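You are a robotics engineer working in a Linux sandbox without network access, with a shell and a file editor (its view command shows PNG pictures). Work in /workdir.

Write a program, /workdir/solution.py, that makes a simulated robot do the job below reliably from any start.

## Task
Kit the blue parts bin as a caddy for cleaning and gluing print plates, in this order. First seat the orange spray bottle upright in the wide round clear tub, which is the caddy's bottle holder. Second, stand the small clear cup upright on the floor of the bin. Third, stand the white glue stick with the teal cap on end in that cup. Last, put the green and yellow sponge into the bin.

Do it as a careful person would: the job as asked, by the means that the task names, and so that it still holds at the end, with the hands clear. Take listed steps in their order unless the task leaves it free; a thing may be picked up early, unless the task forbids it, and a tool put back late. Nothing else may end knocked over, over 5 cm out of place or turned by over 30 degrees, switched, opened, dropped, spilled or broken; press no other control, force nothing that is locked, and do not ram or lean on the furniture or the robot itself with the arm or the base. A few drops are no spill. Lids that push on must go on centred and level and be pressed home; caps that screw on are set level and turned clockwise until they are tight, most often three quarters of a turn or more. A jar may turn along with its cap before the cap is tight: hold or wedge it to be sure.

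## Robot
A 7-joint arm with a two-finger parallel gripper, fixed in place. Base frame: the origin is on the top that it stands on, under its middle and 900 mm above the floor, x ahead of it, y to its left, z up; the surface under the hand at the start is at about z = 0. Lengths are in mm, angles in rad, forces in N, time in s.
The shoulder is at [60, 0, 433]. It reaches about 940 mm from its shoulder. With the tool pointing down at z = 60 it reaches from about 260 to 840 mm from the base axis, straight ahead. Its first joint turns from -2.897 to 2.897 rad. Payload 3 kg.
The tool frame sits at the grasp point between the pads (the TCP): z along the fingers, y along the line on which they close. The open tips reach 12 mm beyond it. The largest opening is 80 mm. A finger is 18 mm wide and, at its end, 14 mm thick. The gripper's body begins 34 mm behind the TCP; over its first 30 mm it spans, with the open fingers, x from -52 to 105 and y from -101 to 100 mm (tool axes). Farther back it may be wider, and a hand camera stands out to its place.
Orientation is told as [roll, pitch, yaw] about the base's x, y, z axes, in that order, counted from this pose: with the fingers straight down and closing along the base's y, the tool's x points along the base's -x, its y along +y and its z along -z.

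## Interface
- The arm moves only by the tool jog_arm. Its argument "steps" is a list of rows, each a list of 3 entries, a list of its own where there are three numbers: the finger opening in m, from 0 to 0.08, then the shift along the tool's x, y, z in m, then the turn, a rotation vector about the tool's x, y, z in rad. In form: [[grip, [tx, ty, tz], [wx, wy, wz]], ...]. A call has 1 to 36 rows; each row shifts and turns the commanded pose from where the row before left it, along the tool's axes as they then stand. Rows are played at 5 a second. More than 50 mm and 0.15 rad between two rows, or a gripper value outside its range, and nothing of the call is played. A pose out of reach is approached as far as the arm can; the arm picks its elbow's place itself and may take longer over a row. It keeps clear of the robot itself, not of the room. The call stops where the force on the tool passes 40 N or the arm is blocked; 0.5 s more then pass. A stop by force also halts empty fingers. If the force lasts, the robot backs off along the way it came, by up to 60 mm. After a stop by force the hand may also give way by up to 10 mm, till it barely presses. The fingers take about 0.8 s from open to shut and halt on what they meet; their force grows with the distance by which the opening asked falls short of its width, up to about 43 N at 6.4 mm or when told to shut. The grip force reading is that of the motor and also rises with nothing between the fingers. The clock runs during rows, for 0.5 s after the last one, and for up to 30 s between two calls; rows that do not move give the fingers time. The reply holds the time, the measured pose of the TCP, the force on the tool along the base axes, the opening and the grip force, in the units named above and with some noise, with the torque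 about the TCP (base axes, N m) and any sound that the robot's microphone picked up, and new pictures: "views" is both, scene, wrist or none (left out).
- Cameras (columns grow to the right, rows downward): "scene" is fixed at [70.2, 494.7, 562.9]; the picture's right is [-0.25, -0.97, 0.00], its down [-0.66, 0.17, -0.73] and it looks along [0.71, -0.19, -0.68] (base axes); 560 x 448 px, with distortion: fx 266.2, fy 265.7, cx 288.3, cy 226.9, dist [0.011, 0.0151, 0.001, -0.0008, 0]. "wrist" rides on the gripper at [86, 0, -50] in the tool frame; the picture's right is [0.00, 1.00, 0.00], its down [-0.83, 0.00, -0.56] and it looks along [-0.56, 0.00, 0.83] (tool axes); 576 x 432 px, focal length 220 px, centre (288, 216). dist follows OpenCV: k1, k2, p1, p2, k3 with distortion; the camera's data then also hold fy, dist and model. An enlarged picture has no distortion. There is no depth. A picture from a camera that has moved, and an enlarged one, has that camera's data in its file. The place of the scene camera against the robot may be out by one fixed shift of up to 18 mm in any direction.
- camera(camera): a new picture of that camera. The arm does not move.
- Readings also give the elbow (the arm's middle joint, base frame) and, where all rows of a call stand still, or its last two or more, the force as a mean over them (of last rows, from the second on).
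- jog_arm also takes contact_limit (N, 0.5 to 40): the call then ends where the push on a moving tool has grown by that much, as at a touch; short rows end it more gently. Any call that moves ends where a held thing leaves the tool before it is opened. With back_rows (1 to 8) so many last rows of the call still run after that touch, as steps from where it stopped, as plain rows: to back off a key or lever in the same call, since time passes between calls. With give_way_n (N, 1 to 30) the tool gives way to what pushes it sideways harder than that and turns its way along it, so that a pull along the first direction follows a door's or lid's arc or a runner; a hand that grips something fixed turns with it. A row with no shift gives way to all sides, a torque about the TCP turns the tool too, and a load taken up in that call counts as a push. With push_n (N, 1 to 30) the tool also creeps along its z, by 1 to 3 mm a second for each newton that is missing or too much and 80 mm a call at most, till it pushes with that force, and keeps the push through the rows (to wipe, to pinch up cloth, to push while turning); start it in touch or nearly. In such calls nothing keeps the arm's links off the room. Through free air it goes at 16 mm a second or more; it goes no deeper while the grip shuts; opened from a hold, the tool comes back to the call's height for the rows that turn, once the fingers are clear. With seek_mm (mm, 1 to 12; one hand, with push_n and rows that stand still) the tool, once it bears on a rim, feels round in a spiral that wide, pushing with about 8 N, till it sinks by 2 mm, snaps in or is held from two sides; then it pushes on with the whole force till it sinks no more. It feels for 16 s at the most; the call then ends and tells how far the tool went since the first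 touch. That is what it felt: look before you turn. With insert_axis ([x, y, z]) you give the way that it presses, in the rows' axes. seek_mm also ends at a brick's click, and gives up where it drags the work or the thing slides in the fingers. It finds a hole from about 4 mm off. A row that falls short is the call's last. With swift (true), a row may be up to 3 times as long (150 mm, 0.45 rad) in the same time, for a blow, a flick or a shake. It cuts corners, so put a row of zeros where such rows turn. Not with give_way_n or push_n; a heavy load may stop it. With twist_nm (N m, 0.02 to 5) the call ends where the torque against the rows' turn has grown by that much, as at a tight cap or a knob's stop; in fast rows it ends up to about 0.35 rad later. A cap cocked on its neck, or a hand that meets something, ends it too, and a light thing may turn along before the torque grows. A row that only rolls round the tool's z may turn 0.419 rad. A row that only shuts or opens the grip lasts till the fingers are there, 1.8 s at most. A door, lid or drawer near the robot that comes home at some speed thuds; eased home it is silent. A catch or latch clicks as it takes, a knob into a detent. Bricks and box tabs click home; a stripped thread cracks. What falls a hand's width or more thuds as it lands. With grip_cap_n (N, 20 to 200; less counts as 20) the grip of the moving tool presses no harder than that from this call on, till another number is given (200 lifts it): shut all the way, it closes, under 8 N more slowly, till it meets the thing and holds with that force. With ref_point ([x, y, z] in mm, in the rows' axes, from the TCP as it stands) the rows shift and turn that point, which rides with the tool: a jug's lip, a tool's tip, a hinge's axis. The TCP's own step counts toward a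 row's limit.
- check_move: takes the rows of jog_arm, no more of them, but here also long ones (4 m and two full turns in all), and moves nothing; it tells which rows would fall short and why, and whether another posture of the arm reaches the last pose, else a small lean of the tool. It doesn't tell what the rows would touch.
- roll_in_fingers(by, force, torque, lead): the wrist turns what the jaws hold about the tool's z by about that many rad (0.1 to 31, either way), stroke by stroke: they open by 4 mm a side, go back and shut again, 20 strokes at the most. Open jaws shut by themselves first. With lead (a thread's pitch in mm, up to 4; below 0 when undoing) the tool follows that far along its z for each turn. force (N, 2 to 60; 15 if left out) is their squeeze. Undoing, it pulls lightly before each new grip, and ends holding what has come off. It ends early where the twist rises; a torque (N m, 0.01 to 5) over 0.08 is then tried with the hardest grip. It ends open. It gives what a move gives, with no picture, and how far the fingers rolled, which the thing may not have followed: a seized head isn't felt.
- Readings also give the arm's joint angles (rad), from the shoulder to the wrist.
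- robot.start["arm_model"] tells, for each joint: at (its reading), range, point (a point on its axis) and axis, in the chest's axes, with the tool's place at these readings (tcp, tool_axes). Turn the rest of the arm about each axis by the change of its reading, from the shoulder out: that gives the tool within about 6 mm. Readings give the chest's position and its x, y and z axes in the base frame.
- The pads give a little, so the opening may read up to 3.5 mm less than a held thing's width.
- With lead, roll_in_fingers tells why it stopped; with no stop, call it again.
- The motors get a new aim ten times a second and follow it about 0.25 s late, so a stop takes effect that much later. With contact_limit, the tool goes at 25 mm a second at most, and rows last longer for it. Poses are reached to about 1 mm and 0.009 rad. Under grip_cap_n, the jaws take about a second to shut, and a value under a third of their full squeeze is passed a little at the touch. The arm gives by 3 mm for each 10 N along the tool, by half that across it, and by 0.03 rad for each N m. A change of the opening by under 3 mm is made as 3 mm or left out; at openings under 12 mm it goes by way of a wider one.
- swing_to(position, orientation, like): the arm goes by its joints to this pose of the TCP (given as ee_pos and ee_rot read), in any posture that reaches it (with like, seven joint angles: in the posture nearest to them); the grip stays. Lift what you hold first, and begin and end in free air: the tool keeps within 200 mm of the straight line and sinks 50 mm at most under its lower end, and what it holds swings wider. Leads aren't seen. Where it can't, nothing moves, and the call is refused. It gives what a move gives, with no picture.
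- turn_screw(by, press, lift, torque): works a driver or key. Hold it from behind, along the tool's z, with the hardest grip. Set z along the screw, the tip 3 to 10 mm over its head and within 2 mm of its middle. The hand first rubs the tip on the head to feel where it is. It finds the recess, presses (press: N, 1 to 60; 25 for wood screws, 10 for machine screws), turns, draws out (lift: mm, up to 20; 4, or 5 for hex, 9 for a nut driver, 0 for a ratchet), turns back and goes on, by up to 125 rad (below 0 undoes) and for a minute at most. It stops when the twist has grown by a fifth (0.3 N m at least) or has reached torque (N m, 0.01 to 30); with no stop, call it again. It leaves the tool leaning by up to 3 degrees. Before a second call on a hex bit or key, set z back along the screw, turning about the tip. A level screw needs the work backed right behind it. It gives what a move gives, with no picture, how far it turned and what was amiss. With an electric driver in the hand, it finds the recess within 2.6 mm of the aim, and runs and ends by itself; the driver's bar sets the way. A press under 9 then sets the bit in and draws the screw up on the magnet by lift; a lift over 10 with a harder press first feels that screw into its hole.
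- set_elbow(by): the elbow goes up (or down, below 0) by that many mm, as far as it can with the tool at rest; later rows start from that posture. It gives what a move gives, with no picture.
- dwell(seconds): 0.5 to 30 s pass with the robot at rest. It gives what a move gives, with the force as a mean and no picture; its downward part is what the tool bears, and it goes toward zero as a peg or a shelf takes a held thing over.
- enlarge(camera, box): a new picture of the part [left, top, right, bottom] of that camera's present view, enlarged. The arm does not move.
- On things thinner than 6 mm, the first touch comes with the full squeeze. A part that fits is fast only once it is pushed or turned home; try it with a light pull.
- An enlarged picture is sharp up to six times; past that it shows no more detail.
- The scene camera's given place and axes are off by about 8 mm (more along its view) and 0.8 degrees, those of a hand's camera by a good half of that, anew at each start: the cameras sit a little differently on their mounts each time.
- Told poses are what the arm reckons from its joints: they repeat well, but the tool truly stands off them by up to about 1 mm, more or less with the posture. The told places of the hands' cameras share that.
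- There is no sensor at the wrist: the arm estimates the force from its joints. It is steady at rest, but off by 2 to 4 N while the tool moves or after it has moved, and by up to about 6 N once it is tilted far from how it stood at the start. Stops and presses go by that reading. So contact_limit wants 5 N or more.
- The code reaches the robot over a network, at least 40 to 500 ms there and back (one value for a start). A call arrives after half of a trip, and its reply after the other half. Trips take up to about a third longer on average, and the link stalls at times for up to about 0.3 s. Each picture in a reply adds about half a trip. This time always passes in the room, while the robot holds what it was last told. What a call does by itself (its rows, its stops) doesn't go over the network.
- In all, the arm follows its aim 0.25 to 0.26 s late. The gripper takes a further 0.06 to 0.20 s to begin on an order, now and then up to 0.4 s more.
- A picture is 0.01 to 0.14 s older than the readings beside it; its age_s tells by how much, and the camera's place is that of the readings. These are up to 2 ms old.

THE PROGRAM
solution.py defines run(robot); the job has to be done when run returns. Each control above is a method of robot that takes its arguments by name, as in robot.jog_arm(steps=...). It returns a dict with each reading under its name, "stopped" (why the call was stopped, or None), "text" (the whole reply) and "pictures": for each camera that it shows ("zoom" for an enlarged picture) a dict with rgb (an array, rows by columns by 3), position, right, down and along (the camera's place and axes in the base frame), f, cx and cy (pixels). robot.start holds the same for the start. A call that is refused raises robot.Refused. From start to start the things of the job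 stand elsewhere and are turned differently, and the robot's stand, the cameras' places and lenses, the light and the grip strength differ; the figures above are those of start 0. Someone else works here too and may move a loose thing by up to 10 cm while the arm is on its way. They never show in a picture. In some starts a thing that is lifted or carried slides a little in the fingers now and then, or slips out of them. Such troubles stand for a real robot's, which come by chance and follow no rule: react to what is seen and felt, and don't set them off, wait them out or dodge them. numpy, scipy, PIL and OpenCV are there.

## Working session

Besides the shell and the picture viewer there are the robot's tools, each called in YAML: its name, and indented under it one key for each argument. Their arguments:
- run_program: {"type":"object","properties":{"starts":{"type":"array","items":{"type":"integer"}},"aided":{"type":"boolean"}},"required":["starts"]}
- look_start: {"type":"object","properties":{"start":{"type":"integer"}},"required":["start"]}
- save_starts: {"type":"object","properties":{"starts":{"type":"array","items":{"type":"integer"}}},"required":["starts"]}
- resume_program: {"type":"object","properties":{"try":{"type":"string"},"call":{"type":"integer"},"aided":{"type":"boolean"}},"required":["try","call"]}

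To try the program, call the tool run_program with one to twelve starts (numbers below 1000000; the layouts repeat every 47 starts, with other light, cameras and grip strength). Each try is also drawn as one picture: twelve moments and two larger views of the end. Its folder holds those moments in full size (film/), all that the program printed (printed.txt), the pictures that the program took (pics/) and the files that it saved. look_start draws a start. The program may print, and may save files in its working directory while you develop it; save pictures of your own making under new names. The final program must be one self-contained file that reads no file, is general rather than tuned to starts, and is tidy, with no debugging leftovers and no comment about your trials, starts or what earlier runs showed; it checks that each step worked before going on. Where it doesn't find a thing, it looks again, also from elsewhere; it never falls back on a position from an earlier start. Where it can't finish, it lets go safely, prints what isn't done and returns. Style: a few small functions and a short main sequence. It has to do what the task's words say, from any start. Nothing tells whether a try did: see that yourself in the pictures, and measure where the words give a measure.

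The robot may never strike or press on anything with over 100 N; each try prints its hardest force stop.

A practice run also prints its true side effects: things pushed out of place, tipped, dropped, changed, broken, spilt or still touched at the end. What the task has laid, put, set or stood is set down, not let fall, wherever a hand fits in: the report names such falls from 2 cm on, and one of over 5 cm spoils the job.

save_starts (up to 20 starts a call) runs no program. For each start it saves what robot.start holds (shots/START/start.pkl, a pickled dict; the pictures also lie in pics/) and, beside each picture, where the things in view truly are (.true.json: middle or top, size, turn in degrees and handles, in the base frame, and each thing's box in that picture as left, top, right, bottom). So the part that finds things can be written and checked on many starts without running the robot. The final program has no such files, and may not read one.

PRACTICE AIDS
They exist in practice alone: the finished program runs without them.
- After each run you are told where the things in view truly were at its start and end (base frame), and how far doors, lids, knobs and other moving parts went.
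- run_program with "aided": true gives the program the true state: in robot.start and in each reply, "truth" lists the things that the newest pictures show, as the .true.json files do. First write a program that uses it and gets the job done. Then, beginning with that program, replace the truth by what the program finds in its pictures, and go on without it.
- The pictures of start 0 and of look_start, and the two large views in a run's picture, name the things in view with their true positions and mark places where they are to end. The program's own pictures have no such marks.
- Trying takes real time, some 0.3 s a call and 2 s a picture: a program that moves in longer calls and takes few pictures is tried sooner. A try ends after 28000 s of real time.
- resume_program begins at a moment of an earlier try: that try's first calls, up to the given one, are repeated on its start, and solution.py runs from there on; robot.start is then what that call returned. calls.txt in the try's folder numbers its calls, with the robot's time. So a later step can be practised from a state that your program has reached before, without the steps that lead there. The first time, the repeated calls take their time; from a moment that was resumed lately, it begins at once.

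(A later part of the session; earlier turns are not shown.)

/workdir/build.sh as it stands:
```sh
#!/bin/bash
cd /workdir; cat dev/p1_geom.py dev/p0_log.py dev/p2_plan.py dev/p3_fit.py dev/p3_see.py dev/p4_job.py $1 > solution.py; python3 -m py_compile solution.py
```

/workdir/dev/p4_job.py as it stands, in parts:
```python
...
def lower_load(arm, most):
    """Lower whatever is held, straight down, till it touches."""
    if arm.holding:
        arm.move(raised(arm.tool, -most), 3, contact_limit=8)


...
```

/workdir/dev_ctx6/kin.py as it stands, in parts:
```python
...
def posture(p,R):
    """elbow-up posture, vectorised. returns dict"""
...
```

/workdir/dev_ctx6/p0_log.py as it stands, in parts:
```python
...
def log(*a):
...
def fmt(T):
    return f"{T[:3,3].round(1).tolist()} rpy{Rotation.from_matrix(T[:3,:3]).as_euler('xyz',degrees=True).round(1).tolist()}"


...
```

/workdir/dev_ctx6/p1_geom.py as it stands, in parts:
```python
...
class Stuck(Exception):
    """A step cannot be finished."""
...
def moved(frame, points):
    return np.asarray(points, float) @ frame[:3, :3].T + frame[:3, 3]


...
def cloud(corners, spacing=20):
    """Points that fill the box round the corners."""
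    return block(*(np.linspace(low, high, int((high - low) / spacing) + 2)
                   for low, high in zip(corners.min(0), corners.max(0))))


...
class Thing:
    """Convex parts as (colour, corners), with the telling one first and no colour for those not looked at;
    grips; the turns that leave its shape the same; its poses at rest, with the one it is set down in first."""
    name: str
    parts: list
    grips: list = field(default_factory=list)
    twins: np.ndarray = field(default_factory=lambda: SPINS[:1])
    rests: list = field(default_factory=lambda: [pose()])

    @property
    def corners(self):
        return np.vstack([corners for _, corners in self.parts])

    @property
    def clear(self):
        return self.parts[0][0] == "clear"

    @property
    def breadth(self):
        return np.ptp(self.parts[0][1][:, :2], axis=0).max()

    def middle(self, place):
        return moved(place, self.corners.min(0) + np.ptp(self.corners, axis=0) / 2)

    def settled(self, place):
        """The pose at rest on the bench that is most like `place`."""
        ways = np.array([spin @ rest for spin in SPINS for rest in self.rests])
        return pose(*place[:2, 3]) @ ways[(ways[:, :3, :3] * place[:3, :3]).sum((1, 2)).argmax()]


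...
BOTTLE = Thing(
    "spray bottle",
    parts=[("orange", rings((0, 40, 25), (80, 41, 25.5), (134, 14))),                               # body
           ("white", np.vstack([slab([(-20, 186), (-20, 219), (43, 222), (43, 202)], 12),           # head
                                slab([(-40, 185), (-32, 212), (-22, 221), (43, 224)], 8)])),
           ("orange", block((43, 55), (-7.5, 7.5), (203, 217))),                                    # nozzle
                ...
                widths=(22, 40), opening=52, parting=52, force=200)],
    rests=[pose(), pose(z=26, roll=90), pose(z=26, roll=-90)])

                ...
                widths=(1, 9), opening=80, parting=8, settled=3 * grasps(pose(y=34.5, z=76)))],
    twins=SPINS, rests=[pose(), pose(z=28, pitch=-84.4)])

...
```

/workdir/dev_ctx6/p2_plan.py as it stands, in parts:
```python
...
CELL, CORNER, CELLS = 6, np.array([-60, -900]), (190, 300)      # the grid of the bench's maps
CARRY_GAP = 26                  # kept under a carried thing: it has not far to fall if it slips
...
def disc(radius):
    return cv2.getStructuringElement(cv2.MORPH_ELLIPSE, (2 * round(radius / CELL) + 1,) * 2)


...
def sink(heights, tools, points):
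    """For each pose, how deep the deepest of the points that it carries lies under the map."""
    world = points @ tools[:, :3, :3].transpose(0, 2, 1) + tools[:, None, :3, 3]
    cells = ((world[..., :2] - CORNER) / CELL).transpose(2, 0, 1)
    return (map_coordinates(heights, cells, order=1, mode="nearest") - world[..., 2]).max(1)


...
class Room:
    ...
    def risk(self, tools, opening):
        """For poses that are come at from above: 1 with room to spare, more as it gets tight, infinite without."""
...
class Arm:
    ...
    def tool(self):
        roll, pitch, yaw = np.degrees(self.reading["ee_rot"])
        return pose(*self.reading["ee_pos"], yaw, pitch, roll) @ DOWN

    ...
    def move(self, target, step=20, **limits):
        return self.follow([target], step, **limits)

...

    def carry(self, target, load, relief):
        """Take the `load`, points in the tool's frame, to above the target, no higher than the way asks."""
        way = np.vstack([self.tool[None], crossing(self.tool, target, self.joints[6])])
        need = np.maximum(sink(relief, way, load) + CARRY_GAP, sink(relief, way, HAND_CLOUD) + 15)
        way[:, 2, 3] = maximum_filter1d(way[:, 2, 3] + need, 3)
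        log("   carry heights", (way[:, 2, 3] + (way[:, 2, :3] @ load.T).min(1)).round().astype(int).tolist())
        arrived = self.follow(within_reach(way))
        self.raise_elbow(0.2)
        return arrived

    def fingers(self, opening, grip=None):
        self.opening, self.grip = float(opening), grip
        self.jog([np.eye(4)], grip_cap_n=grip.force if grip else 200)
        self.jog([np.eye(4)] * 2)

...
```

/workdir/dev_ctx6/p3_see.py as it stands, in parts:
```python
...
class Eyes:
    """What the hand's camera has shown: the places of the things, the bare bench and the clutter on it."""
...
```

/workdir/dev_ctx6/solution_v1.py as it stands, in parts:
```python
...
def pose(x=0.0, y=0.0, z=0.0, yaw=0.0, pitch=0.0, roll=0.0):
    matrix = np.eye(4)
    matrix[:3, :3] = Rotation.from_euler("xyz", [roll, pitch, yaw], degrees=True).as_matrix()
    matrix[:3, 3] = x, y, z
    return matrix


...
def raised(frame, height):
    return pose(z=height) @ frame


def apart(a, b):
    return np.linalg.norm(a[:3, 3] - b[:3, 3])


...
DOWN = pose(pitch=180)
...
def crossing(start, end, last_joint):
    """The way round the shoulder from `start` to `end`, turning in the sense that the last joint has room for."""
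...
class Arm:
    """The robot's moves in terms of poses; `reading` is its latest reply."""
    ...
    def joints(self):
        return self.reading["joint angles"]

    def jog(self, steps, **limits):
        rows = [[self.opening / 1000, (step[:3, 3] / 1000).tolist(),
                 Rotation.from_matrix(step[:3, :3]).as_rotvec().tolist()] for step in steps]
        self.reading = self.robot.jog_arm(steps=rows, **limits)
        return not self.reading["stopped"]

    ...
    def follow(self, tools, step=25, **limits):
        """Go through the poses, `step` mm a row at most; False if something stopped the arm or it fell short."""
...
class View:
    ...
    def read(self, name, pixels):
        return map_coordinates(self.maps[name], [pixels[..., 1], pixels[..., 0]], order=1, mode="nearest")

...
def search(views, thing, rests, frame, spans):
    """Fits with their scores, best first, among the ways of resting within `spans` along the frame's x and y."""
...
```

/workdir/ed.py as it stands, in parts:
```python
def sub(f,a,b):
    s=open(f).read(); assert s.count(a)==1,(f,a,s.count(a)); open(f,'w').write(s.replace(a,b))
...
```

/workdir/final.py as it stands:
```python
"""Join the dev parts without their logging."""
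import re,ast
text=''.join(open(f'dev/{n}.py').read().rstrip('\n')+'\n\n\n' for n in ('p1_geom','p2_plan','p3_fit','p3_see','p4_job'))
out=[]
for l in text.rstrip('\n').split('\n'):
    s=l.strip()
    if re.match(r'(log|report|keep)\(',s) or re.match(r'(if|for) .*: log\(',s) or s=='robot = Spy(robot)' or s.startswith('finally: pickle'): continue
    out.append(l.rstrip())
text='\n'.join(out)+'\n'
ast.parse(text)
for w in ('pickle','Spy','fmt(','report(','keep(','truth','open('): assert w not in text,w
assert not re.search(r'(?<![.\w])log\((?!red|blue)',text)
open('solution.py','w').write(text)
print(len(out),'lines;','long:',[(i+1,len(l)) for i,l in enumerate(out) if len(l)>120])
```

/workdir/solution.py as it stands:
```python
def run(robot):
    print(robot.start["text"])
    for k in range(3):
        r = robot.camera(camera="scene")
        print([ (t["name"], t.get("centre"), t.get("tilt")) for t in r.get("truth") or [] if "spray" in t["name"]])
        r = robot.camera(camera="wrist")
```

```bash
cd /workdir && python final.py && cmp solution.py dev_ctx6/solution_v1.py && echo restored; grep -l "left the tool" runs/*/log.txt | while read f; do python - $f <<'P'
import sys,re
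L=open(sys.argv[1]).read().split('\n'); cur=None
for i,l in enumerate(L):
    if l.startswith('plan'): cur=l.split()[1]
    if 'left the tool' in l:
        m=re.search(r't=(\S+) p=(\[.*?\]).*?w=(\S+)',l)
        nxt=[x for x in L[i:i+60] if x.startswith('see') and 'study' in x][:1]
        print(sys.argv[1].split('/')[1],cur,m.groups() if m else l[:80],re.search(r'row \d+',l)[0], (nxt[0][:130] if nxt else ''))
P
done
```

```text
1131 lines; long: []
restored
010_start10 spray ('52.6', '[276.8, 180.4, 243.3]', '0.0') row 1 
011_start10 cup ('100.7', '[453.7, 506.0, 317.5]', '0.0') row 9 
011_start21 cup ('155.5', '[695.2, 21.7, 221.3]', '0.0') row 5 
011_start24 glue ('280.8', '[310.5, -451.8, 356.5]', '0.0') row 32 
011_start42 glue ('205.7', '[508.0, 385.0, 126.3]', '9.9') row 4 
011_start6 cup ('112.0', '[683.8, 38.1, 335.4]', '0.0') row 10 
012_start22 sponge ('432.6', '[373.9, 280.0, 182.2]', '4.3') row 8 see #54 study sponge 0.00 [384.3, 262.9, 41.0] rpy[-0.6, -37.2, 115.4] err [-83.4, 97.0, 8.6] yaw -67.0
013_start10 glue ('287.2', '[432.4, 326.2, 145.7]', '4.6') row 20 see #35 study glue stick 0.01 [422.6, 310.3, 0.0] rpy[-0.0, -0.1, -62.8] err [56.6, 35.4, 35.0] tilt 90
017_start2 sponge ('559.6', '[413.1, 340.3, 87.3]', '18.9') row 1 see #57 study bin 0.55 [774.8, 364.0, -0.0] rpy[0.0, 0.0, -44.0] err [-1.2, 0.0, -0.0] yaw -0.0
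017_start8 sponge ('461.1', '[471.2, 178.5, 23.4]', '32.5') row 1 see #50 study sponge 0.57 [425.6, 325.1, 48.0] rpy[-90.0, 90.0, 0.0] err [0.6, 0.1, 0.0] yaw -179.1
018_start13 glue ('407.5', '[389.7, 218.2, 113.1]', '7.0') row 4 see #44 study glue stick 0.61 [392.1, 219.7, 0.0] rpy[0.0, 0.0, 72.8] err [0.1, 0.7, 0.0]
020_start27 sponge ('891.9', '[435.7, 437.3, 87.0]', '12.6') row 1 see #94 study bin 0.55 [777.8, 362.6, 0.0] rpy[0.0, 0.0, -44.5] err [0.8, 0.6, 0.0] yaw 0.5
020_start8 glue ('535.4', '[397.2, 346.0, 106.0]', '3.0') row 10 see #59 study glue stick 0.01 [363.1, 364.5, -0.0] rpy[0.0, 0.0, -153.7] err [-64.9, 39.5, 35.0] tilt 90
020_start8 glue ('660.5', '[394.2, 351.9, 44.4]', '0.0') row 4 see #70 study glue stick 0.81 [328.3, 399.0, 12.0] rpy[141.1, -90.0, 0.0] err [0.7, -0.2, -1.0] tilt 90
021_start26 glue ('307.9', '[335.8, 223.4, 113.1]', '0.0') row 4 see #37 study glue stick 0.69 [337.0, 223.9, 0.0] rpy[0.0, 0.0, 30.0] err [1.0, 0.9, 0.0]
021_start26 sponge ('476.6', '[470.7, 180.3, 23.8]', '34.3') row 1 see #58 study sponge 0.55 [401.4, 359.9, 48.0] rpy[-119.6, 90.0, 0.0] err [-0.6, 0.9, 0.0] yaw -119.0
021_start26 sponge ('477.5', '[470.7, 180.3, 23.8]', '41.6') row 2 see #58 study sponge 0.55 [401.4, 359.9, 48.0] rpy[-119.6, 90.0, 0.0] err [-0.6, 0.9, 0.0] yaw -119.0
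022_start39 sponge ('391.2', '[373.6, 257.1, 23.1]', '33.8') row 1 see #44 study sponge 0.66 [345.5, 274.5, 16.5] rpy[0.0, 0.0, 146.9] err [-1.5, 0.5, 0.5] yaw 0.1
022_start39 sponge ('392.5', '[373.7, 257.1, 23.2]', '42.0') row 2 see #44 study sponge 0.66 [345.5, 274.5, 16.5] rpy[0.0, 0.0, 146.9] err [-1.5, 0.5, 0.5] yaw 0.1
022_start39 sponge ('393.8', '[373.2, 257.3, 39.4]', '41.9') row 3 see #44 study sponge 0.66 [345.5, 274.5, 16.5] rpy[0.0, 0.0, 146.9] err [-1.5, 0.5, 0.5] yaw 0.1
022_start39 sponge ('454.3', '[372.5, 257.1, 23.3]', '42.1') row 1 see #50 study sponge 0.67 [344.9, 274.5, 16.5] rpy[0.0, 0.0, 146.2] err [-2.1, 0.5, 0.5] yaw 0.3
022_start39 sponge ('455.3', '[372.6, 257.0, 23.8]', '42.0') row 2 see #50 study sponge 0.67 [344.9, 274.5, 16.5] rpy[0.0, 0.0, 146.2] err [-2.1, 0.5, 0.5] yaw 0.3
022_start39 sponge ('456.5', '[372.3, 256.8, 38.3]', '41.9') row 3 see #50 study sponge 0.67 [344.9, 274.5, 16.5] rpy[0.0, 0.0, 146.2] err [-2.1, 0.5, 0.5] yaw 0.3
022_start39 sponge ('517.4', '[371.8, 255.8, 24.2]', '39.7') row 1 see #57 study sponge 0.59 [328.2, 350.9, 48.0] rpy[-14.2, 90.0, 0.0] err [-0.8, -0.1, 0.0] yaw 27.8
022_start39 sponge ('591.9', '[323.6, 368.7, 86.8]', '19.0') row 1 see #63 study sponge 0.52 [329.8, 354.2, 48.0] rpy[-17.7, 90.0, 0.0] err [0.8, 0.2, 0.0] yaw 35.3
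022_start39 sponge ('593.0', '[323.6, 368.7, 86.8]', '16.8') row 2 see #63 study sponge 0.52 [329.8, 354.2, 48.0] rpy[-17.7, 90.0, 0.0] err [0.8, 0.2, 0.0] yaw 35.3
022_start39 sponge ('594.5', '[323.5, 368.8, 109.3]', '19.1') row 4 see #63 study sponge 0.52 [329.8, 354.2, 48.0] rpy[-17.7, 90.0, 0.0] err [0.8, 0.2, 0.0] yaw 35.3
022_start39 sponge ('595.2', '[323.3, 368.6, 102.9]', '18.2') row 2 see #63 study sponge 0.52 [329.8, 354.2, 48.0] rpy[-17.7, 90.0, 0.0] err [0.8, 0.2, 0.0] yaw 35.3
022_start39 sponge ('650.5', '[323.1, 370.8, 86.2]', '16.7') row 1 see #70 study bin 0.49 [671.0, 247.6, 0.0] rpy[0.0, 0.0, -44.9] err [-1.0, 0.6, 0.0] yaw 0.1
028_start160 glue ('576.2', '[556.8, 434.3, 122.6]', '0.0') row 13 see #59 study glue stick -0.00 [575.9, 434.0, 0.0] rpy[0.0, 0.0, 19.9] err [53.9, -15.0, -0.0]
028_start196 sponge ('426.5', '[470.7, 179.0, 24.2]', '39.7') row 1 see #50 study sponge 0.59 [413.6, 298.7, 48.0] rpy[-135.0, 90.0, 0.0] err [0.4, -1.0, 0.0] yaw 90.6
028_start196 sponge ('507.1', '[402.0, 286.1, 87.1]', '16.3') row 1 see #57 study bin 0.58 [672.9, 246.8, -0.0] rpy[0.0, 0.0, -45.1] err [0.9, -0.2, -0.0] yaw -0.1
029_start136 sponge ('435.2', '[459.6, 294.5, 24.2]', '40.0') row 1 see #52 study sponge 0.59 [414.1, 359.3, 48.0] rpy[-74.4, -90.0, 0.0] err [-0.9, 1.3, 0.0] yaw -0.8
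029_start184 sponge ('535.4', '[504.7, 214.0, 24.0]', '33.1') row 1 see #52 study sponge 0.59 [454.8, 304.6, 48.0] rpy[-103.8, 90.0, 0.0] err [-1.2, -0.4, 0.0] yaw -151.5
029_start184 sponge ('536.4', '[504.6, 213.9, 24.5]', '38.6') row 1 see #52 study sponge 0.59 [454.8, 304.6, 48.0] rpy[-103.8, 90.0, 0.0] err [-1.2, -0.4, 0.0] yaw -151.5
029_start184 sponge ('538.2', '[504.5, 214.1, 29.4]', '41.9') row 1 see #52 study sponge 0.59 [454.8, 304.6, 48.0] rpy[-103.8, 90.0, 0.0] err [-1.2, -0.4, 0.0] yaw -151.5
029_start184 sponge ('621.5', '[437.1, 301.0, 87.5]', '18.4') row 1 see #59 study bin 0.56 [706.6, 282.3, 0.0] rpy[0.0, 0.0, -45.0] err [-0.4, -0.7, 0.0] yaw 0.0
```

```bash
cd /workdir && cat > dev/x_slip.py <<'E'


def run(robot):
    arm = Arm(robot)
    arm.opening = 0
    print(robot.start["text"][:200])
    start = arm.tool
    n = 30
    share = (1 - np.cos(np.linspace(0, np.pi, 40)[1:n + 1])) / 2
    tools = [pose(*(s * np.array([-105, -268, 0]))) @ start @ pose(yaw=40 * s) for s in share]
    leg = np.array([start] + tools)
    arm.jog(np.linalg.inv(leg[:-1]) @ leg[1:], grip_cap_n=CAP)
    print(arm.reading["text"])
    for k in range(3):
        r = robot.camera(camera="scene")
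        print([(t["name"], t.get("centre"), t.get("tilt")) for t in r.get("truth") or [] if "spray" in t["name"]])
E
cp dev_ctx6/solution_v1.py solution.py; echo "CAP=200" >> solution.py; cat dev/x_slip.py >> solution.py
```

```text
(no output)
```

resume_program:
  try: "031_start1011"
  call: 101
  aided: true

```text
start 1011: the program ran to its end; ended at 270 s after 4 calls; force stops 0; side effects: spray is still touched; picture: runs/033_start1011/film.png
truly, at the start (base frame, mm): alcohol spray bottle middle [461.0, -383.0, 112.0], turned 79.0 degrees; sample tub middle [283.0, -707.0, 45.0], turned 135.0 degrees; rinsing cup middle [686.0, -597.0, 43.0], turned -19.0 degrees; sample bin top [318.0, -742.0, 4.0], turned -135.0 degrees; glue stick middle [208.0, -211.0, 49.0], turned 143.0 degrees; sponge middle [310.0, -523.0, 16.0]; parts bin middle [318.0, -742.0, 63.0], turned -135.0 degrees; small spray bottle trigger middle [455.0, -413.0, 180.0], turned to -0.0 degrees (shut 0.0, open 20.0)
truly, at the end (base frame, mm): alcohol spray bottle middle [374.0, -602.0, 113.0], turned 45.0 degrees; sample tub middle [255.0, -675.0, 45.0], turned 138.0 degrees; sample bin top [293.0, -705.0, 4.0], turned -134.0 degrees; glue stick middle [208.0, -211.0, 49.0], turned 143.0 degrees; sponge middle [310.0, -523.0, 16.0]; parts bin middle [293.0, -705.0, 63.0], turned -134.0 degrees; fox figurine middle [398.0, -636.0, 25.0], turned 127.0 degrees; chick figurine middle [339.0, -627.0, 20.0], turned 170.0 degrees; penguin figurine middle [438.0, -677.0, 27.0], turned 155.0 degrees; gnome figurine middle [476.0, -719.0, 37.0], turned 120.0 degrees; owl figurine middle [517.0, -755.0, 30.0], turned 145.0 degrees; sanding block middle [184.0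, -495.0, 15.0], turned -137.0 degrees; printed box lid middle [146.0, -612.0, 11.0], turned 135.0 degrees; print offcut middle [120.0, -723.0, 9.0], turned 135.0 degrees; scrap tin middle [103.0, -732.0, 30.0], turned 135.0 degrees; plastic scraper middle [132.0, -450.0, 6.0], turned 135.0 degrees
truly, parts that move: small spray bottle trigger turns from 0 (shut) to 20 (open) degrees: -0 at the start, -0 to -0 on the way, -0 at the end; kitchen scale tare button slides from 0 (shut) to 2 (open) mm: -0 at the start, -0 to -0 on the way, -0 at the end
time: 262.1
ee_pos: [463.7, -369.9, 226.4]
ee_rot: [0.003, -0.002, -1.736]
force: [1.0, -1.2, -5.6]
ft_torque: [0.16, 0.25, -0.19]
width: 24.0
finger_force: 26.4
joint angles: [-0.723, 0.319, -0.019, 
time: 268.9
ee_pos: [371.7, -604.9, 227.0]
ee_rot: [0.002, 0.01, -2.346]
force: [0.8, 1.7, 0.1]
ft_torque: [0.4, 0.14, -0.14]
width: 24.0
finger_force: 25.8
joint angles: [-0.949, 0.653, -0.171, 1.676, 0.154, 0.829, 1.157]
elbow: [197.9, -217.2, 634.9]
joints allow a turn about the tool's z of: [1.222, -5.411]
chest position: [0.1, -0.1, 433.0]
chest axes: [[1.0, 0.0, 0.0], [0.0, 1.0, 0.0], [0.0, 0.0, 1.0]]
[('alcohol spray bottle', [374.0, -602.0, 113.0], 2), ('small spray bottle trigger', [352.0, -625.0, 180.0], None)]
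[('alcohol spray bottle', [374.0, -602.0, 113.0], 2), ('small spray bottle trigger', [352.0, -625.0, 180.0], None)]
[('alcohol spray bottle', [374.0, -602.0, 113.0], 2), ('small spray bottle trigger', [352.0, -625.0, 180.0], None)]
```

```bash
cd /workdir && cat > dev/x_slip.py <<'E'


def state(r):
    return (r["time"], r["ee_pos"], r["force"], r["ft_torque"], r["width"], r["finger_force"], r["stopped"],
            [(t.get("centre"), t.get("tilt")) for t in r.get("truth") or [] if t["name"] == "alcohol spray bottle"])


def run(robot):
    arm = Arm(robot)
    arm.opening = 0
    for k in range(14):
        go = np.linalg.inv(arm.tool) @ pose(-3, -8, 0) @ arm.tool
        ok = arm.jog([go], views="wrist")
        print(*state(arm.reading))
        if not ok:
            break
    robot.dwell(seconds=2)
    r = robot.camera(camera="scene")
    print([(t["name"], t.get("centre"), t.get("tilt")) for t in r.get("truth") or [] if "spray" in t["name"]])
E
cp dev_ctx6/solution_v1.py solution.py; cat dev/x_slip.py >> solution.py
```

```text
(no output)
```

resume_program:
  try: "031_start1011"
  call: 101
  aided: true

```text
start 1011: the program ran to its end; ended at 282 s after 16 calls; force stops 0; side effects: spray is still touched; picture: runs/034_start1011/film.png
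truly, at the start (base frame, mm): alcohol spray bottle middle [461.0, -383.0, 112.0], turned 79.0 degrees; sample tub middle [283.0, -707.0, 45.0], turned 135.0 degrees; rinsing cup middle [686.0, -597.0, 43.0], turned -19.0 degrees; sample bin top [318.0, -742.0, 4.0], turned -135.0 degrees; glue stick middle [208.0, -211.0, 49.0], turned 143.0 degrees; sponge middle [310.0, -523.0, 16.0]; parts bin middle [318.0, -742.0, 63.0], turned -135.0 degrees; small spray bottle trigger middle [455.0, -413.0, 180.0], turned to -0.0 degrees (shut 0.0, open 20.0)
truly, at the end (base frame, mm): alcohol spray bottle middle [420.0, -495.0, 138.0], turned 80.0 degrees; sample tub middle [256.0, -674.0, 45.0], turned 138.0 degrees; rinsing cup middle [686.0, -597.0, 43.0], turned -19.0 degrees; sample bin top [293.0, -704.0, 4.0], turned -135.0 degrees; glue stick middle [208.0, -211.0, 49.0], turned 143.0 degrees; sponge middle [310.0, -523.0, 16.0]; parts bin middle [293.0, -704.0, 63.0], turned -135.0 degrees; small spray bottle trigger middle [415.0, -525.0, 206.0], turned to -0.0 degrees (shut 0.0, open 20.0); chick figurine middle [359.0, -602.0, 20.0], turned 165.0 degrees; fox figurine middle [397.0, -634.0, 25.0], turned 125.0 degrees; penguin figurine middle [438.0, -677.0, 27.0], turned 155.0 degrees; gnome figurine middle [476.0, -719.0, 37.0], turned 120.0 degrees; sanding block middle [184.0, -495.0, 15.0], turned -137.0 degrees; owl figurine middle [517.0, -755.0, 30.0], turned 145.0 degrees; printed box lid middle [146.0, -612.0, 11.0], turned 135.0 degrees; plastic scraper middle [132.0, -450.0, 6.0], turned 135.0 degrees
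truly, parts that move: small spray bottle trigger turns from 0 (shut) to 20 (open) degrees: -0 at the start, -0 to -0 on the way, -0 at the end
263.1 [460.8, -378.9, 226.6] [0.3, -0.9, -5.2] [0.21, 0.24, -0.08] 24.0 25.9 None [([459.0, -391.0, 139.0], 0)]
264.2 [458.0, -386.2, 226.0] [0.8, 0.9, -3.9] [0.12, 0.25, -0.17] 24.0 25.9 None [([456.0, -398.0, 138.0], 0)]
265.4 [454.9, -394.6, 226.6] [0.7, -0.1, -5.8] [0.08, 0.26, -0.05] 24.0 26.0 None [([453.0, -407.0, 139.0], 0)]
266.6 [452.4, -402.5, 226.7] [0.0, 0.7, -6.3] [0.1, 0.06, -0.18] 24.0 25.8 None [([450.0, -415.0, 139.0], 0)]
267.8 [449.1, -411.0, 226.6] [-0.2, 0.1, -5.6] [0.05, 0.11, -0.12] 24.0 26.2 None [([447.0, -423.0, 139.0], 0)]
268.9 [446.3, -418.9, 226.5] [-0.5, -0.8, -6.6] [0.19, 0.18, -0.07] 24.0 25.8 None [([444.0, -431.0, 138.0], 0)]
270.1 [443.2, -426.9, 226.3] [1.0, -0.1, -4.8] [0.14, 0.27, -0.2] 24.0 26.2 None [([441.0, -439.0, 138.0], 0)]
271.3 [440.5, -434.6, 227.0] [0.6, 0.5, -5.2] [0.13, 0.16, -0.12] 24.0 26.6 None [([438.0, -447.0, 139.0], 0)]
272.5 [436.8, -442.7, 226.6] [0.1, 0.7, -6.1] [0.09, 0.16, -0.14] 24.0 25.9 None [([435.0, -455.0, 139.0], 0)]
273.6 [434.0, -450.7, 226.0] [0.6, 1.7, -4.0] [-0.13, 0.16, 0.0] 24.0 25.8 None [([432.0, -463.0, 138.0], 0)]
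274.8 [430.9, -459.0, 226.8] [-0.3, 0.2, -5.4] [0.14, 0.08, -0.04] 24.0 26.3 None [([429.0, -471.0, 139.0], 0)]
276.0 [428.3, -466.5, 226.7] [1.2, 1.4, -4.4] [-0.02, 0.24, -0.01] 24.0 26.2 None [([426.0, -478.0, 139.0], 0)]
277.2 [425.2, -474.5, 226.9] [1.1, 0.1, -7.2] [0.08, 0.2, -0.11] 24.0 25.9 None [([423.0, -486.0, 139.0], 0)]
278.3 [422.2, -483.0, 225.9] [1.2, 2.2, -5.7] [-0.05, 0.23, -0.08] 24.0 26.2 None [([420.0, -495.0, 138.0], 0)]
[('alcohol spray bottle', [420.0, -495.0, 138.0], 0), ('small spray bottle trigger', [415.0, -525.0, 206.0], None)]
```

```bash
cd /workdir && cat > dev/x_slip.py <<'E'


def state(r):
    return (r["time"], r["ee_pos"], r["ee_rot"], r["force"], r["width"], r["finger_force"], r["stopped"],
            [(t.get("centre"), t.get("tilt")) for t in r.get("truth") or [] if t["name"] == "alcohol spray bottle"])


def run(robot):
    arm = Arm(robot)
    arm.opening = 0
    start = raised(arm.tool, UP)
    way = crossing(start, pose(250, -675, start[2, 3], -155) @ DOWN, arm.joints[6])
    way = way[[apart(w, start) < 150 for w in way]]
    arm.follow([start] + list(way), views="wrist", grip_cap_n=CAP)
    print(*state(arm.reading))
    robot.dwell(seconds=2)
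    r = robot.camera(camera="scene")
    print([(t["name"], t.get("centre"), t.get("tilt")) for t in r.get("truth") or [] if "spray" in t["name"]])
E
x(){ cp dev_ctx6/solution_v1.py solution.py; echo "UP,CAP=$1,$2" >> solution.py; cat dev/x_slip.py >> solution.py; }; declare -f x > x.sh; x 0 200
```

```text
(no output)
```

resume_program:
  try: "031_start1011"
  call: 101
  aided: true

```text
start 1011: the program ran to its end; ended at 268 s after 3 calls; force stops 0; side effects: spray is still touched; picture: runs/035_start1011/film.png
truly, at the start (base frame, mm): alcohol spray bottle middle [461.0, -383.0, 112.0], turned 79.0 degrees; sample tub middle [283.0, -707.0, 45.0], turned 135.0 degrees; rinsing cup middle [686.0, -597.0, 43.0], turned -19.0 degrees; sample bin top [318.0, -742.0, 4.0], turned -135.0 degrees; glue stick middle [208.0, -211.0, 49.0], turned 143.0 degrees; sponge middle [310.0, -523.0, 16.0]; parts bin middle [318.0, -742.0, 63.0], turned -135.0 degrees; small spray bottle trigger middle [455.0, -413.0, 180.0], turned to -0.0 degrees (shut 0.0, open 20.0)
truly, at the end (base frame, mm): alcohol spray bottle middle [409.0, -498.0, 138.0], turned 61.0 degrees; sample tub middle [256.0, -674.0, 45.0], turned 138.0 degrees; rinsing cup middle [686.0, -597.0, 43.0], turned -19.0 degrees; sample bin top [293.0, -704.0, 4.0], turned -135.0 degrees; glue stick middle [208.0, -211.0, 49.0], turned 143.0 degrees; sponge middle [310.0, -523.0, 16.0]; parts bin middle [293.0, -704.0, 63.0], turned -135.0 degrees; chick figurine middle [359.0, -602.0, 20.0], turned 165.0 degrees; fox figurine middle [397.0, -634.0, 25.0], turned 125.0 degrees; penguin figurine middle [438.0, -677.0, 27.0], turned 155.0 degrees; gnome figurine middle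 [476.0, -719.0, 37.0], turned 120.0 degrees; sanding block middle [184.0, -495.0, 15.0], turned -137.0 degrees; owl figurine middle [517.0, -755.0, 30.0], turned 145.0 degrees; printed box lid middle [146.0, -612.0, 11.0], turned 135.0 degrees; plastic scraper middle [132.0, -450.0, 6.0], turned 135.0 degrees; squirrel figurine middle [48.0, -541.0, 28.0], turned 85.0 degrees
truly, parts that move: small spray bottle trigger turns from 0 (shut) to 20 (open) degrees: -0 at the start, -0 to -0 on the way, -0 at the end
264.9 [415.0, -487.3, 226.1] [0.0, -0.002, -2.084] [0.3, 0.4, -6.5] 24.0 25.8 None [([409.0, -498.0, 138.0], 0)]
[('alcohol spray bottle', [409.0, -498.0, 138.0], 0)]
```

```bash
cd /workdir && . ./x.sh; x 30 200
```

```text
(no output)
```

resume_program:
  try: "031_start1011"
  call: 101
  aided: true

```text
start 1011: the program ran to its end; ended at 269 s after 3 calls; force stops 0; side effects: spray is still touched; picture: runs/036_start1011/film.png
truly, at the start (base frame, mm): alcohol spray bottle middle [461.0, -383.0, 112.0], turned 79.0 degrees; sample tub middle [283.0, -707.0, 45.0], turned 135.0 degrees; rinsing cup middle [686.0, -597.0, 43.0], turned -19.0 degrees; sample bin top [318.0, -742.0, 4.0], turned -135.0 degrees; glue stick middle [208.0, -211.0, 49.0], turned 143.0 degrees; sponge middle [310.0, -523.0, 16.0]; parts bin middle [318.0, -742.0, 63.0], turned -135.0 degrees; small spray bottle trigger middle [455.0, -413.0, 180.0], turned to -0.0 degrees (shut 0.0, open 20.0)
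truly, at the end (base frame, mm): alcohol spray bottle middle [409.0, -498.0, 169.0], turned 61.0 degrees; sample tub middle [256.0, -674.0, 45.0], turned 138.0 degrees; rinsing cup middle [686.0, -597.0, 43.0], turned -19.0 degrees; sample bin top [293.0, -704.0, 4.0], turned -135.0 degrees; glue stick middle [208.0, -211.0, 49.0], turned 143.0 degrees; sponge middle [310.0, -523.0, 16.0]; parts bin middle [293.0, -704.0, 63.0], turned -135.0 degrees; small spray bottle trigger middle [394.0, -524.0, 236.0], turned to -0.0 degrees (shut 0.0, open 20.0); chick figurine middle [359.0, -602.0, 20.0], turned 165.0 degrees; fox figurine middle [397.0, -634.0, 25.0], turned 125.0 degrees; penguin figurine middle [438.0, -677.0, 27.0], turned 155.0 degrees; gnome figurine middle [476.0, -719.0, 37.0], turned 120.0 degrees; sanding block middle [184.0, -495.0, 15.0], turned -137.0 degrees; owl figurine middle [517.0, -755.0, 30.0], turned 145.0 degrees; printed box lid middle [146.0, -612.0, 11.0], turned 135.0 degrees; plastic scraper middle [132.0, -450.0, 6.0], turned 135.0 degrees
truly, parts that move: small spray bottle trigger turns from 0 (shut) to 20 (open) degrees: -0 at the start, -0 to -0 on the way, -0 at the end
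265.1 [415.1, -487.2, 256.3] [0.004, -0.002, -2.084] [1.0, -0.1, -6.2] 24.0 25.8 None [([409.0, -498.0, 168.0], 0)]
[('alcohol spray bottle', [409.0, -498.0, 169.0], 0), ('small spray bottle trigger', [394.0, -524.0, 236.0], None)]
```

```bash
cd /workdir && cat > dev/x_slip.py <<'E'


def state(r):
    return (r["time"], r["ee_pos"], r["force"], r["width"], r["stopped"],
            [(t.get("centre"), t.get("tilt")) for t in r.get("truth") or [] if t["name"] == "alcohol spray bottle"])


def run(robot):
    arm = Arm(robot)
    arm.opening = 0
    a = raised(arm.tool, UP)
    b = pose(-35, -100) @ a @ pose(yaw=15)
    arm.follow([a], grip_cap_n=CAP)
    for k in range(16):
        ok = arm.follow(crossing(arm.tool, (b, a)[k % 2], arm.joints[6]), views="wrist")
        print(*state(arm.reading))
        if not ok:
            break
    robot.dwell(seconds=2)
    r = robot.camera(camera="scene")
    print([(t["name"], t.get("centre"), t.get("tilt")) for t in r.get("truth") or [] if "spray" in t["name"]])
E
. ./x.sh; x 16 200
```

```text
(no output)
```

resume_program:
  try: "031_start1011"
  call: 101
  aided: true

```text
start 1011: the program ran to its end; ended at 269 s after 4 calls; force stops 0; side effects: none; picture: runs/037_start1011/film.png
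truly, at the start (base frame, mm): alcohol spray bottle middle [461.0, -383.0, 112.0], turned 79.0 degrees; sample tub middle [283.0, -707.0, 45.0], turned 135.0 degrees; rinsing cup middle [686.0, -597.0, 43.0], turned -19.0 degrees; sample bin top [318.0, -742.0, 4.0], turned -135.0 degrees; glue stick middle [208.0, -211.0, 49.0], turned 143.0 degrees; sponge middle [310.0, -523.0, 16.0]; parts bin middle [318.0, -742.0, 63.0], turned -135.0 degrees; small spray bottle trigger middle [455.0, -413.0, 180.0], turned to -0.0 degrees (shut 0.0, open 20.0)
truly, at the end (base frame, mm): alcohol spray bottle middle [443.0, -437.0, 112.0], turned 71.0 degrees; sample tub middle [256.0, -674.0, 45.0], turned 138.0 degrees; rinsing cup middle [686.0, -597.0, 43.0], turned -19.0 degrees; sample bin top [293.0, -704.0, 4.0], turned -135.0 degrees; glue stick middle [208.0, -211.0, 49.0], turned 143.0 degrees; sponge middle [310.0, -523.0, 16.0]; parts bin middle [293.0, -704.0, 63.0], turned -135.0 degrees; small spray bottle trigger middle [433.0, -466.0, 180.0], turned to -0.0 degrees (shut 0.0, open 20.0); chick figurine middle [359.0, -602.0, 20.0], turned 165.0 degrees; fox figurine middle [397.0, -634.0, 25.0], turned 125.0 degrees; penguin figurine middle [438.0, -677.0, 27.0], turned 155.0 degrees; gnome figurine middle [476.0, -719.0, 37.0], turned 120.0 degrees; sanding block middle [184.0, -495.0, 15.0], turned -137.0 degrees; owl figurine middle [517.0, -755.0, 30.0], turned 145.0 degrees; plastic scraper middle [132.0, -450.0, 6.0], turned 135.0 degrees; printed box lid middle [146.0, -612.0, 11.0], turned 135.0 degrees
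truly, parts that move: small spray bottle trigger turns from 0 (shut) to 20 (open) degrees: -0 at the start, -0 to -0 on the way, -0 at the end
265.2 [428.9, -468.8, 243.2] [1.1, 2.9, -1.0] 0.0 stopped in row 7: the held thing left the tool; the commanded pose is now the measured one [([443.0, -436.0, 113.0], 0)]
[('alcohol spray bottle', [443.0, -437.0, 112.0], 0), ('small spray bottle trigger', [433.0, -466.0, 180.0], None)]
```

```bash
cd /workdir && . ./x.sh; x 0 200
```

```text
(no output)
```

resume_program:
  try: "031_start1011"
  call: 101
  aided: true

```text
start 1011: the program ran to its end; ended at 305 s after 19 calls; force stops 0; side effects: spray is still touched; picture: runs/038_start1011/film.png
truly, at the start (base frame, mm): alcohol spray bottle middle [461.0, -383.0, 112.0], turned 79.0 degrees; sample tub middle [283.0, -707.0, 45.0], turned 135.0 degrees; rinsing cup middle [686.0, -597.0, 43.0], turned -19.0 degrees; sample bin top [318.0, -742.0, 4.0], turned -135.0 degrees; glue stick middle [208.0, -211.0, 49.0], turned 143.0 degrees; sponge middle [310.0, -523.0, 16.0]; parts bin middle [318.0, -742.0, 63.0], turned -135.0 degrees; small spray bottle trigger middle [455.0, -413.0, 180.0], turned to -0.0 degrees (shut 0.0, open 20.0)
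truly, at the end (base frame, mm): alcohol spray bottle middle [469.0, -338.0, 113.0], turned 80.0 degrees; sample tub middle [256.0, -674.0, 45.0], turned 138.0 degrees; rinsing cup middle [686.0, -597.0, 43.0], turned -19.0 degrees; sample bin top [293.0, -704.0, 4.0], turned -135.0 degrees; glue stick middle [208.0, -211.0, 49.0], turned 143.0 degrees; sponge middle [310.0, -523.0, 16.0]; parts bin middle [293.0, -704.0, 63.0], turned -135.0 degrees; small spray bottle trigger middle [464.0, -367.0, 181.0], turned to -0.0 degrees (shut 0.0, open 20.0); chick figurine middle [359.0, -602.0, 20.0], turned 165.0 degrees; fox figurine middle [397.0, -634.0, 25.0], turned 125.0 degrees; penguin figurine middle [438.0, -677.0, 27.0], turned 155.0 degrees; sanding block middle [184.0, -495.0, 15.0], turned -137.0 degrees; gnome figurine middle [476.0, -719.0, 37.0], turned 120.0 degrees; plastic scraper middle [132.0, -450.0, 6.0], turned 135.0 degrees; owl figurine middle [517.0, -755.0, 30.0], turned 145.0 degrees
truly, parts that move: small spray bottle trigger turns from 0 (shut) to 20 (open) degrees: -0 at the start, -0 to -0 on the way, -0 at the end
265.3 [428.3, -470.7, 226.3] [-0.5, 0.9, 0.1] 24.0 None [([442.0, -440.0, 112.0], 0)]
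267.6 [464.0, -370.2, 227.0] [-0.1, -0.9, 1.0] 24.0 None [([470.0, -338.0, 113.0], 1)]
270.0 [429.1, -469.5, 226.2] [1.4, 1.5, 1.3] 24.0 None [([444.0, -437.0, 113.0], 1)]
272.4 [463.5, -370.3, 227.1] [-0.1, -1.1, 4.5] 24.0 None [([469.0, -338.0, 113.0], 1)]
274.8 [429.1, -468.7, 224.3] [0.4, 2.2, 0.2] 24.0 None [([448.0, -428.0, 114.0], 6)]
277.3 [464.0, -371.5, 227.3] [-1.0, -3.9, 2.8] 24.0 None [([469.0, -340.0, 113.0], 1)]
279.7 [428.7, -468.2, 224.6] [1.5, 0.4, 2.5] 24.0 None [([447.0, -429.0, 114.0], 5)]
282.1 [463.5, -370.4, 226.7] [-1.5, 0.1, -0.4] 24.0 None [([469.0, -337.0, 113.0], 0)]
284.5 [427.7, -469.6, 225.4] [1.1, 2.2, -0.6] 24.0 None [([445.0, -433.0, 113.0], 3)]
286.9 [465.5, -370.2, 226.8] [1.1, -0.9, 1.1] 24.0 None [([470.0, -338.0, 113.0], 1)]
289.2 [427.3, -469.7, 224.9] [2.0, 0.7, 0.3] 24.0 None [([445.0, -433.0, 113.0], 3)]
291.6 [464.5, -369.4, 226.6] [1.2, -1.1, 1.4] 24.0 None [([470.0, -337.0, 113.0], 1)]
294.1 [428.7, -470.4, 226.0] [2.5, 1.3, 0.9] 24.0 None [([444.0, -438.0, 113.0], 1)]
296.5 [463.4, -370.4, 226.6] [1.1, -2.0, 0.7] 24.0 None [([469.0, -338.0, 113.0], 0)]
298.9 [429.7, -468.7, 226.1] [1.4, 1.2, 0.3] 24.0 None [([445.0, -436.0, 113.0], 1)]
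301.2 [463.0, -370.6, 226.7] [0.7, 0.1, 2.3] 24.0 None [([469.0, -338.0, 113.0], 0)]
[('alcohol spray bottle', [469.0, -338.0, 113.0], 0), ('small spray bottle trigger', [464.0, -367.0, 181.0], None)]
```

```bash
cd /workdir && sed -i 's/b = pose(-35, -100) @ a @ pose(yaw=15)/b = pose(-170, 0) @ a @ pose(yaw=15)/' dev/x_slip.py; . ./x.sh; x 16 200
```

```text
(no output)
```

resume_program:
  try: "031_start1011"
  call: 101
  aided: true

```text
start 1011: the program ran to its end; ended at 282 s after 8 calls; force stops 0; side effects: none; picture: runs/039_start1011/film.png
truly, at the start (base frame, mm): alcohol spray bottle middle [461.0, -383.0, 112.0], turned 79.0 degrees; sample tub middle [283.0, -707.0, 45.0], turned 135.0 degrees; rinsing cup middle [686.0, -597.0, 43.0], turned -19.0 degrees; sample bin top [318.0, -742.0, 4.0], turned -135.0 degrees; glue stick middle [208.0, -211.0, 49.0], turned 143.0 degrees; sponge middle [310.0, -523.0, 16.0]; parts bin middle [318.0, -742.0, 63.0], turned -135.0 degrees; small spray bottle trigger middle [455.0, -413.0, 180.0], turned to -0.0 degrees (shut 0.0, open 20.0)
truly, at the end (base frame, mm): alcohol spray bottle middle [393.0, -380.0, 112.0], turned 67.0 degrees; sample tub middle [256.0, -674.0, 45.0], turned 138.0 degrees; rinsing cup middle [686.0, -597.0, 43.0], turned -19.0 degrees; sample bin top [293.0, -704.0, 4.0], turned -135.0 degrees; glue stick middle [208.0, -211.0, 49.0], turned 143.0 degrees; sponge middle [310.0, -523.0, 16.0]; parts bin middle [293.0, -704.0, 63.0], turned -135.0 degrees; small spray bottle trigger middle [381.0, -408.0, 180.0], turned to -0.0 degrees (shut 0.0, open 20.0); sanding block middle [184.0, -495.0, 15.0], turned -137.0 degrees; chick figurine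 middle [359.0, -602.0, 20.0], turned 165.0 degrees; plastic scraper middle [132.0, -450.0, 6.0], turned 135.0 degrees; fox figurine middle [397.0, -634.0, 25.0], turned 125.0 degrees; printed box lid middle [146.0, -612.0, 11.0], turned 135.0 degrees; kitchen scale tare button middle [33.0, -300.0, 19.0], slid to -0.0 (shut 0.0, open 2.0); penguin figurine middle [438.0, -677.0, 27.0], turned 155.0 degrees; squirrel figurine middle [48.0, -541.0, 28.0], turned 85.0 degrees
truly, parts that move: small spray bottle trigger turns from 0 (shut) to 20 (open) degrees: -0 at the start, -0 to -0 on the way, -0 at the end; kitchen scale tare button slides from 0 (shut) to 2 (open) mm: -0 at the start, -0 to -0 on the way, -0 at the end
266.1 [293.7, -370.0, 243.3] [2.3, 1.5, -5.8] 24.0 None [([289.0, -380.0, 155.0], 0)]
269.2 [464.2, -368.5, 241.8] [0.4, -1.3, -4.6] 24.0 None [([462.0, -381.0, 154.0], 0)]
272.4 [293.7, -369.8, 243.4] [0.1, 1.3, -4.9] 24.0 None [([288.0, -381.0, 155.0], 0)]
275.6 [463.1, -369.3, 242.6] [0.1, -1.2, -5.9] 24.0 None [([461.0, -381.0, 155.0], 0)]
278.0 [333.0, -377.2, 242.8] [-1.1, 0.6, 0.5] 0.0 stopped in row 8: the held thing left the tool; the commanded pose is now the measured one [([394.0, -380.0, 113.0], 0)]
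[('alcohol spray bottle', [393.0, -380.0, 112.0], 0), ('small spray bottle trigger', [381.0, -408.0, 180.0], None)]
```

```bash
cd /workdir && cp -r dev dev_ctx7 && cat ed.py && grep -n "CARRY_GAP" dev/p*.py && cat dev/x_lie.py && grep -n "^def run" -A32 dev/p4_job.py
```

```text
def sub(f,a,b):
    s=open(f).read(); assert s.count(a)==1,(f,a,s.count(a)); open(f,'w').write(s.replace(a,b))
def between(f,a,b,new):
    s=open(f).read(); i=s.index(a); j=s.index(b,i); open(f,'w').write(s[:i]+new+s[j:])
G,P,F,S,J=('dev/'+n+'.py' for n in ('p1_geom','p2_plan','p3_fit','p3_see','p4_job'))
dev/p2_plan.py:14:CARRY_GAP = 26                  # kept under a carried thing: it has not far to fall if it slips
dev/p2_plan.py:251:        need = np.maximum(sink(relief, way, load) + CARRY_GAP, sink(relief, way, HAND_CLOUD) + 15)
dev/p4_job.py:186:    if not (arm.move(raised(arm.tool, CARRY_GAP), 8) and arm.holding):
dev/p4_job.py:188:    after, score = eyes.sag(thing, raised(place, CARRY_GAP))
dev/p4_job.py:201:    if not (arm.carry(tool, load, room.relief) and arm.move(raised(tool, CARRY_GAP + short), 10, contact_limit=14)):
dev/p4_job.py:223:        lower_load(arm, CARRY_GAP)

_set_down = set_down
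DROP = {CUP, GLUE}
def set_down(arm, room, thing, plan, goal, slack=0):
    if thing in DROP:
        DROP.discard(thing)
        rng = np.random.default_rng(int(abs(arm.tool[0, 3]) * 10))
        arm.move(raised(arm.tool, 20))
        for _ in range(600):
            a = rng.uniform(0, 360); c = pose(*arm.tool[:3, 3])
            t = c @ pose(yaw=a) @ pose(pitch=85 if thing is CUP else 50) @ pose(yaw=-a) @ np.linalg.inv(c) @ arm.tool
            if room.risk(t[None], 60)[0] < 3: break
        else: t = arm.tool
        log("TOPPLE", thing.name, a)
        arm.move(t); arm.fingers(70); arm.move(t @ pose(z=-40)); arm.jog([np.eye(4)] * 6)
        return False
    return _set_down(arm, room, thing, plan, goal, slack)
275:def run(robot):
276-    robot = Spy(robot)
277-    arm = Arm(robot)
278-    eyes = Eyes(arm)
279-    finished = []
280-    try:
281-        eyes.survey()
282-        if bin_is_far(eyes.places):
283-            draw_bin_nearer(arm, eyes)
284-        for step in STEPS:
285-            carry_out(arm, eyes, step)
286-            finished.append(step)
287-        for t, p in eyes.places.items(): log("END", t.name, fmt(np.linalg.inv(eyes.places[BIN]) @ p))
288-    except (Stuck, robot.Refused) as why:
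289-        if arm.grip:
290-            lower_load(arm, arm.tool[2, 3])
291-            let_go(arm, arm.grip.parting)
292-        print("Stopped:", why)
293-    finally: pickle.dump(SHOTS, open("shots.pkl", "wb"))
294-    for step in STEPS:
295-        if step not in finished or not step.done(eyes.places):
296-            print("Not done:", step.words)
```

```bash
cd /workdir && python - <<'E'
from ed import *
sub(P,"CARRY_GAP = 26                  # kept under a carried thing: it has not far to fall if it slips\n","")
sub(P,"def carry(self, target, load, relief):","def carry(self, target, load, gap, relief):")
sub(P,"sink(relief, way, load) + CARRY_GAP,","sink(relief, way, load) + gap,")
sub(G,'''grips; the turns that leave its shape the same; its poses at rest, with the one it is set down in first."""''',
'''grips; the turns that leave its shape the same; its poses at rest, with the one it is set down in first;
    the gap kept under it when carried: should it slip, it just clears the fingers and has not far to fall."""''')
sub(G,"    rests: list = field(default_factory=lambda: [pose()])\n","    rests: list = field(default_factory=lambda: [pose()])\n    gap: float = 26\n")
sub(G,"rests=[pose(), pose(z=26, roll=90), pose(z=26, roll=-90)])","rests=[pose(), pose(z=26, roll=90), pose(z=26, roll=-90)], gap=42)")
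sub(G,"rests=[pose(), pose(z=28, pitch=-84.4)])","rests=[pose(), pose(z=28, pitch=-84.4)], gap=32)")
sub(J,"raised(arm.tool, CARRY_GAP), 8)","raised(arm.tool, thing.gap), 8)")
sub(J,"raised(place, CARRY_GAP))","raised(place, thing.gap))")
sub(J,"    if not (arm.carry(tool, load, room.relief) and arm.move(raised(tool, CARRY_GAP + short), 10, contact_limit=14)):",
"    if not (arm.carry(tool, load, thing.gap, room.relief)\n            and arm.move(raised(tool, thing.gap + short), 10, contact_limit=14)):")
sub(J,"lower_load(arm, CARRY_GAP)","lower_load(arm, thing.gap)")
E
cat > dev/x_lieb.py <<'E'

_set_down = set_down
DROP = {BOTTLE}
def set_down(arm, room, thing, plan, goal, slack=0):
    if thing in DROP:
        DROP.discard(thing)
        rng = np.random.default_rng(int(abs(arm.tool[0, 3]) * 10))
        place = arm.tool @ np.linalg.inv(plan.held)
        best = None
        for _ in range(3000):
            spot = pose(*(place[:2, 3] + rng.uniform(-120, 120, 2)), 0, rng.uniform(0, 360))
            roll = rng.choice([-90, 90])
            pts = moved(spot @ pose(z=26, roll=roll), cloud(thing.corners, 12))
            cells = np.int32((pts[:, :2] - CORNER) / CELL)
            if (cells < 0).any() or (cells >= CELLS).any(): continue
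            if not cv2.erode(EYES[0].bare, disc(22))[cells[:, 0], cells[:, 1]].all() or (room.relief[cells[:, 0], cells[:, 1]] > 0).any(): continue
            t = spot @ pose(z=16, roll=roll * 0.4) @ plan.held
            if room.risk(t[None], 60)[0] < 3 and abs(posture(t[None])[2][0, 2] - arm.joints[6]) < 1.5: break
        else: raise Stuck("no toppling spot")
        log("TOPPLE", thing.name, fmt(spot), roll)
        arm.follow(crossing(arm.tool, raised(t, 20), arm.joints[6])); arm.move(t, 5, contact_limit=8); arm.fingers(80); arm.move(t @ pose(z=-50)); arm.jog([np.eye(4)] * 6)
        return False
    return _set_down(arm, room, thing, plan, goal, slack)
EYES = []
_init = Eyes.__init__
def init(self, arm): _init(self, arm); EYES.append(self)
Eyes.__init__ = init
E
./build.sh dev/x_lieb.py; grep -c CARRY_GAP solution.py
```

```text
0
```

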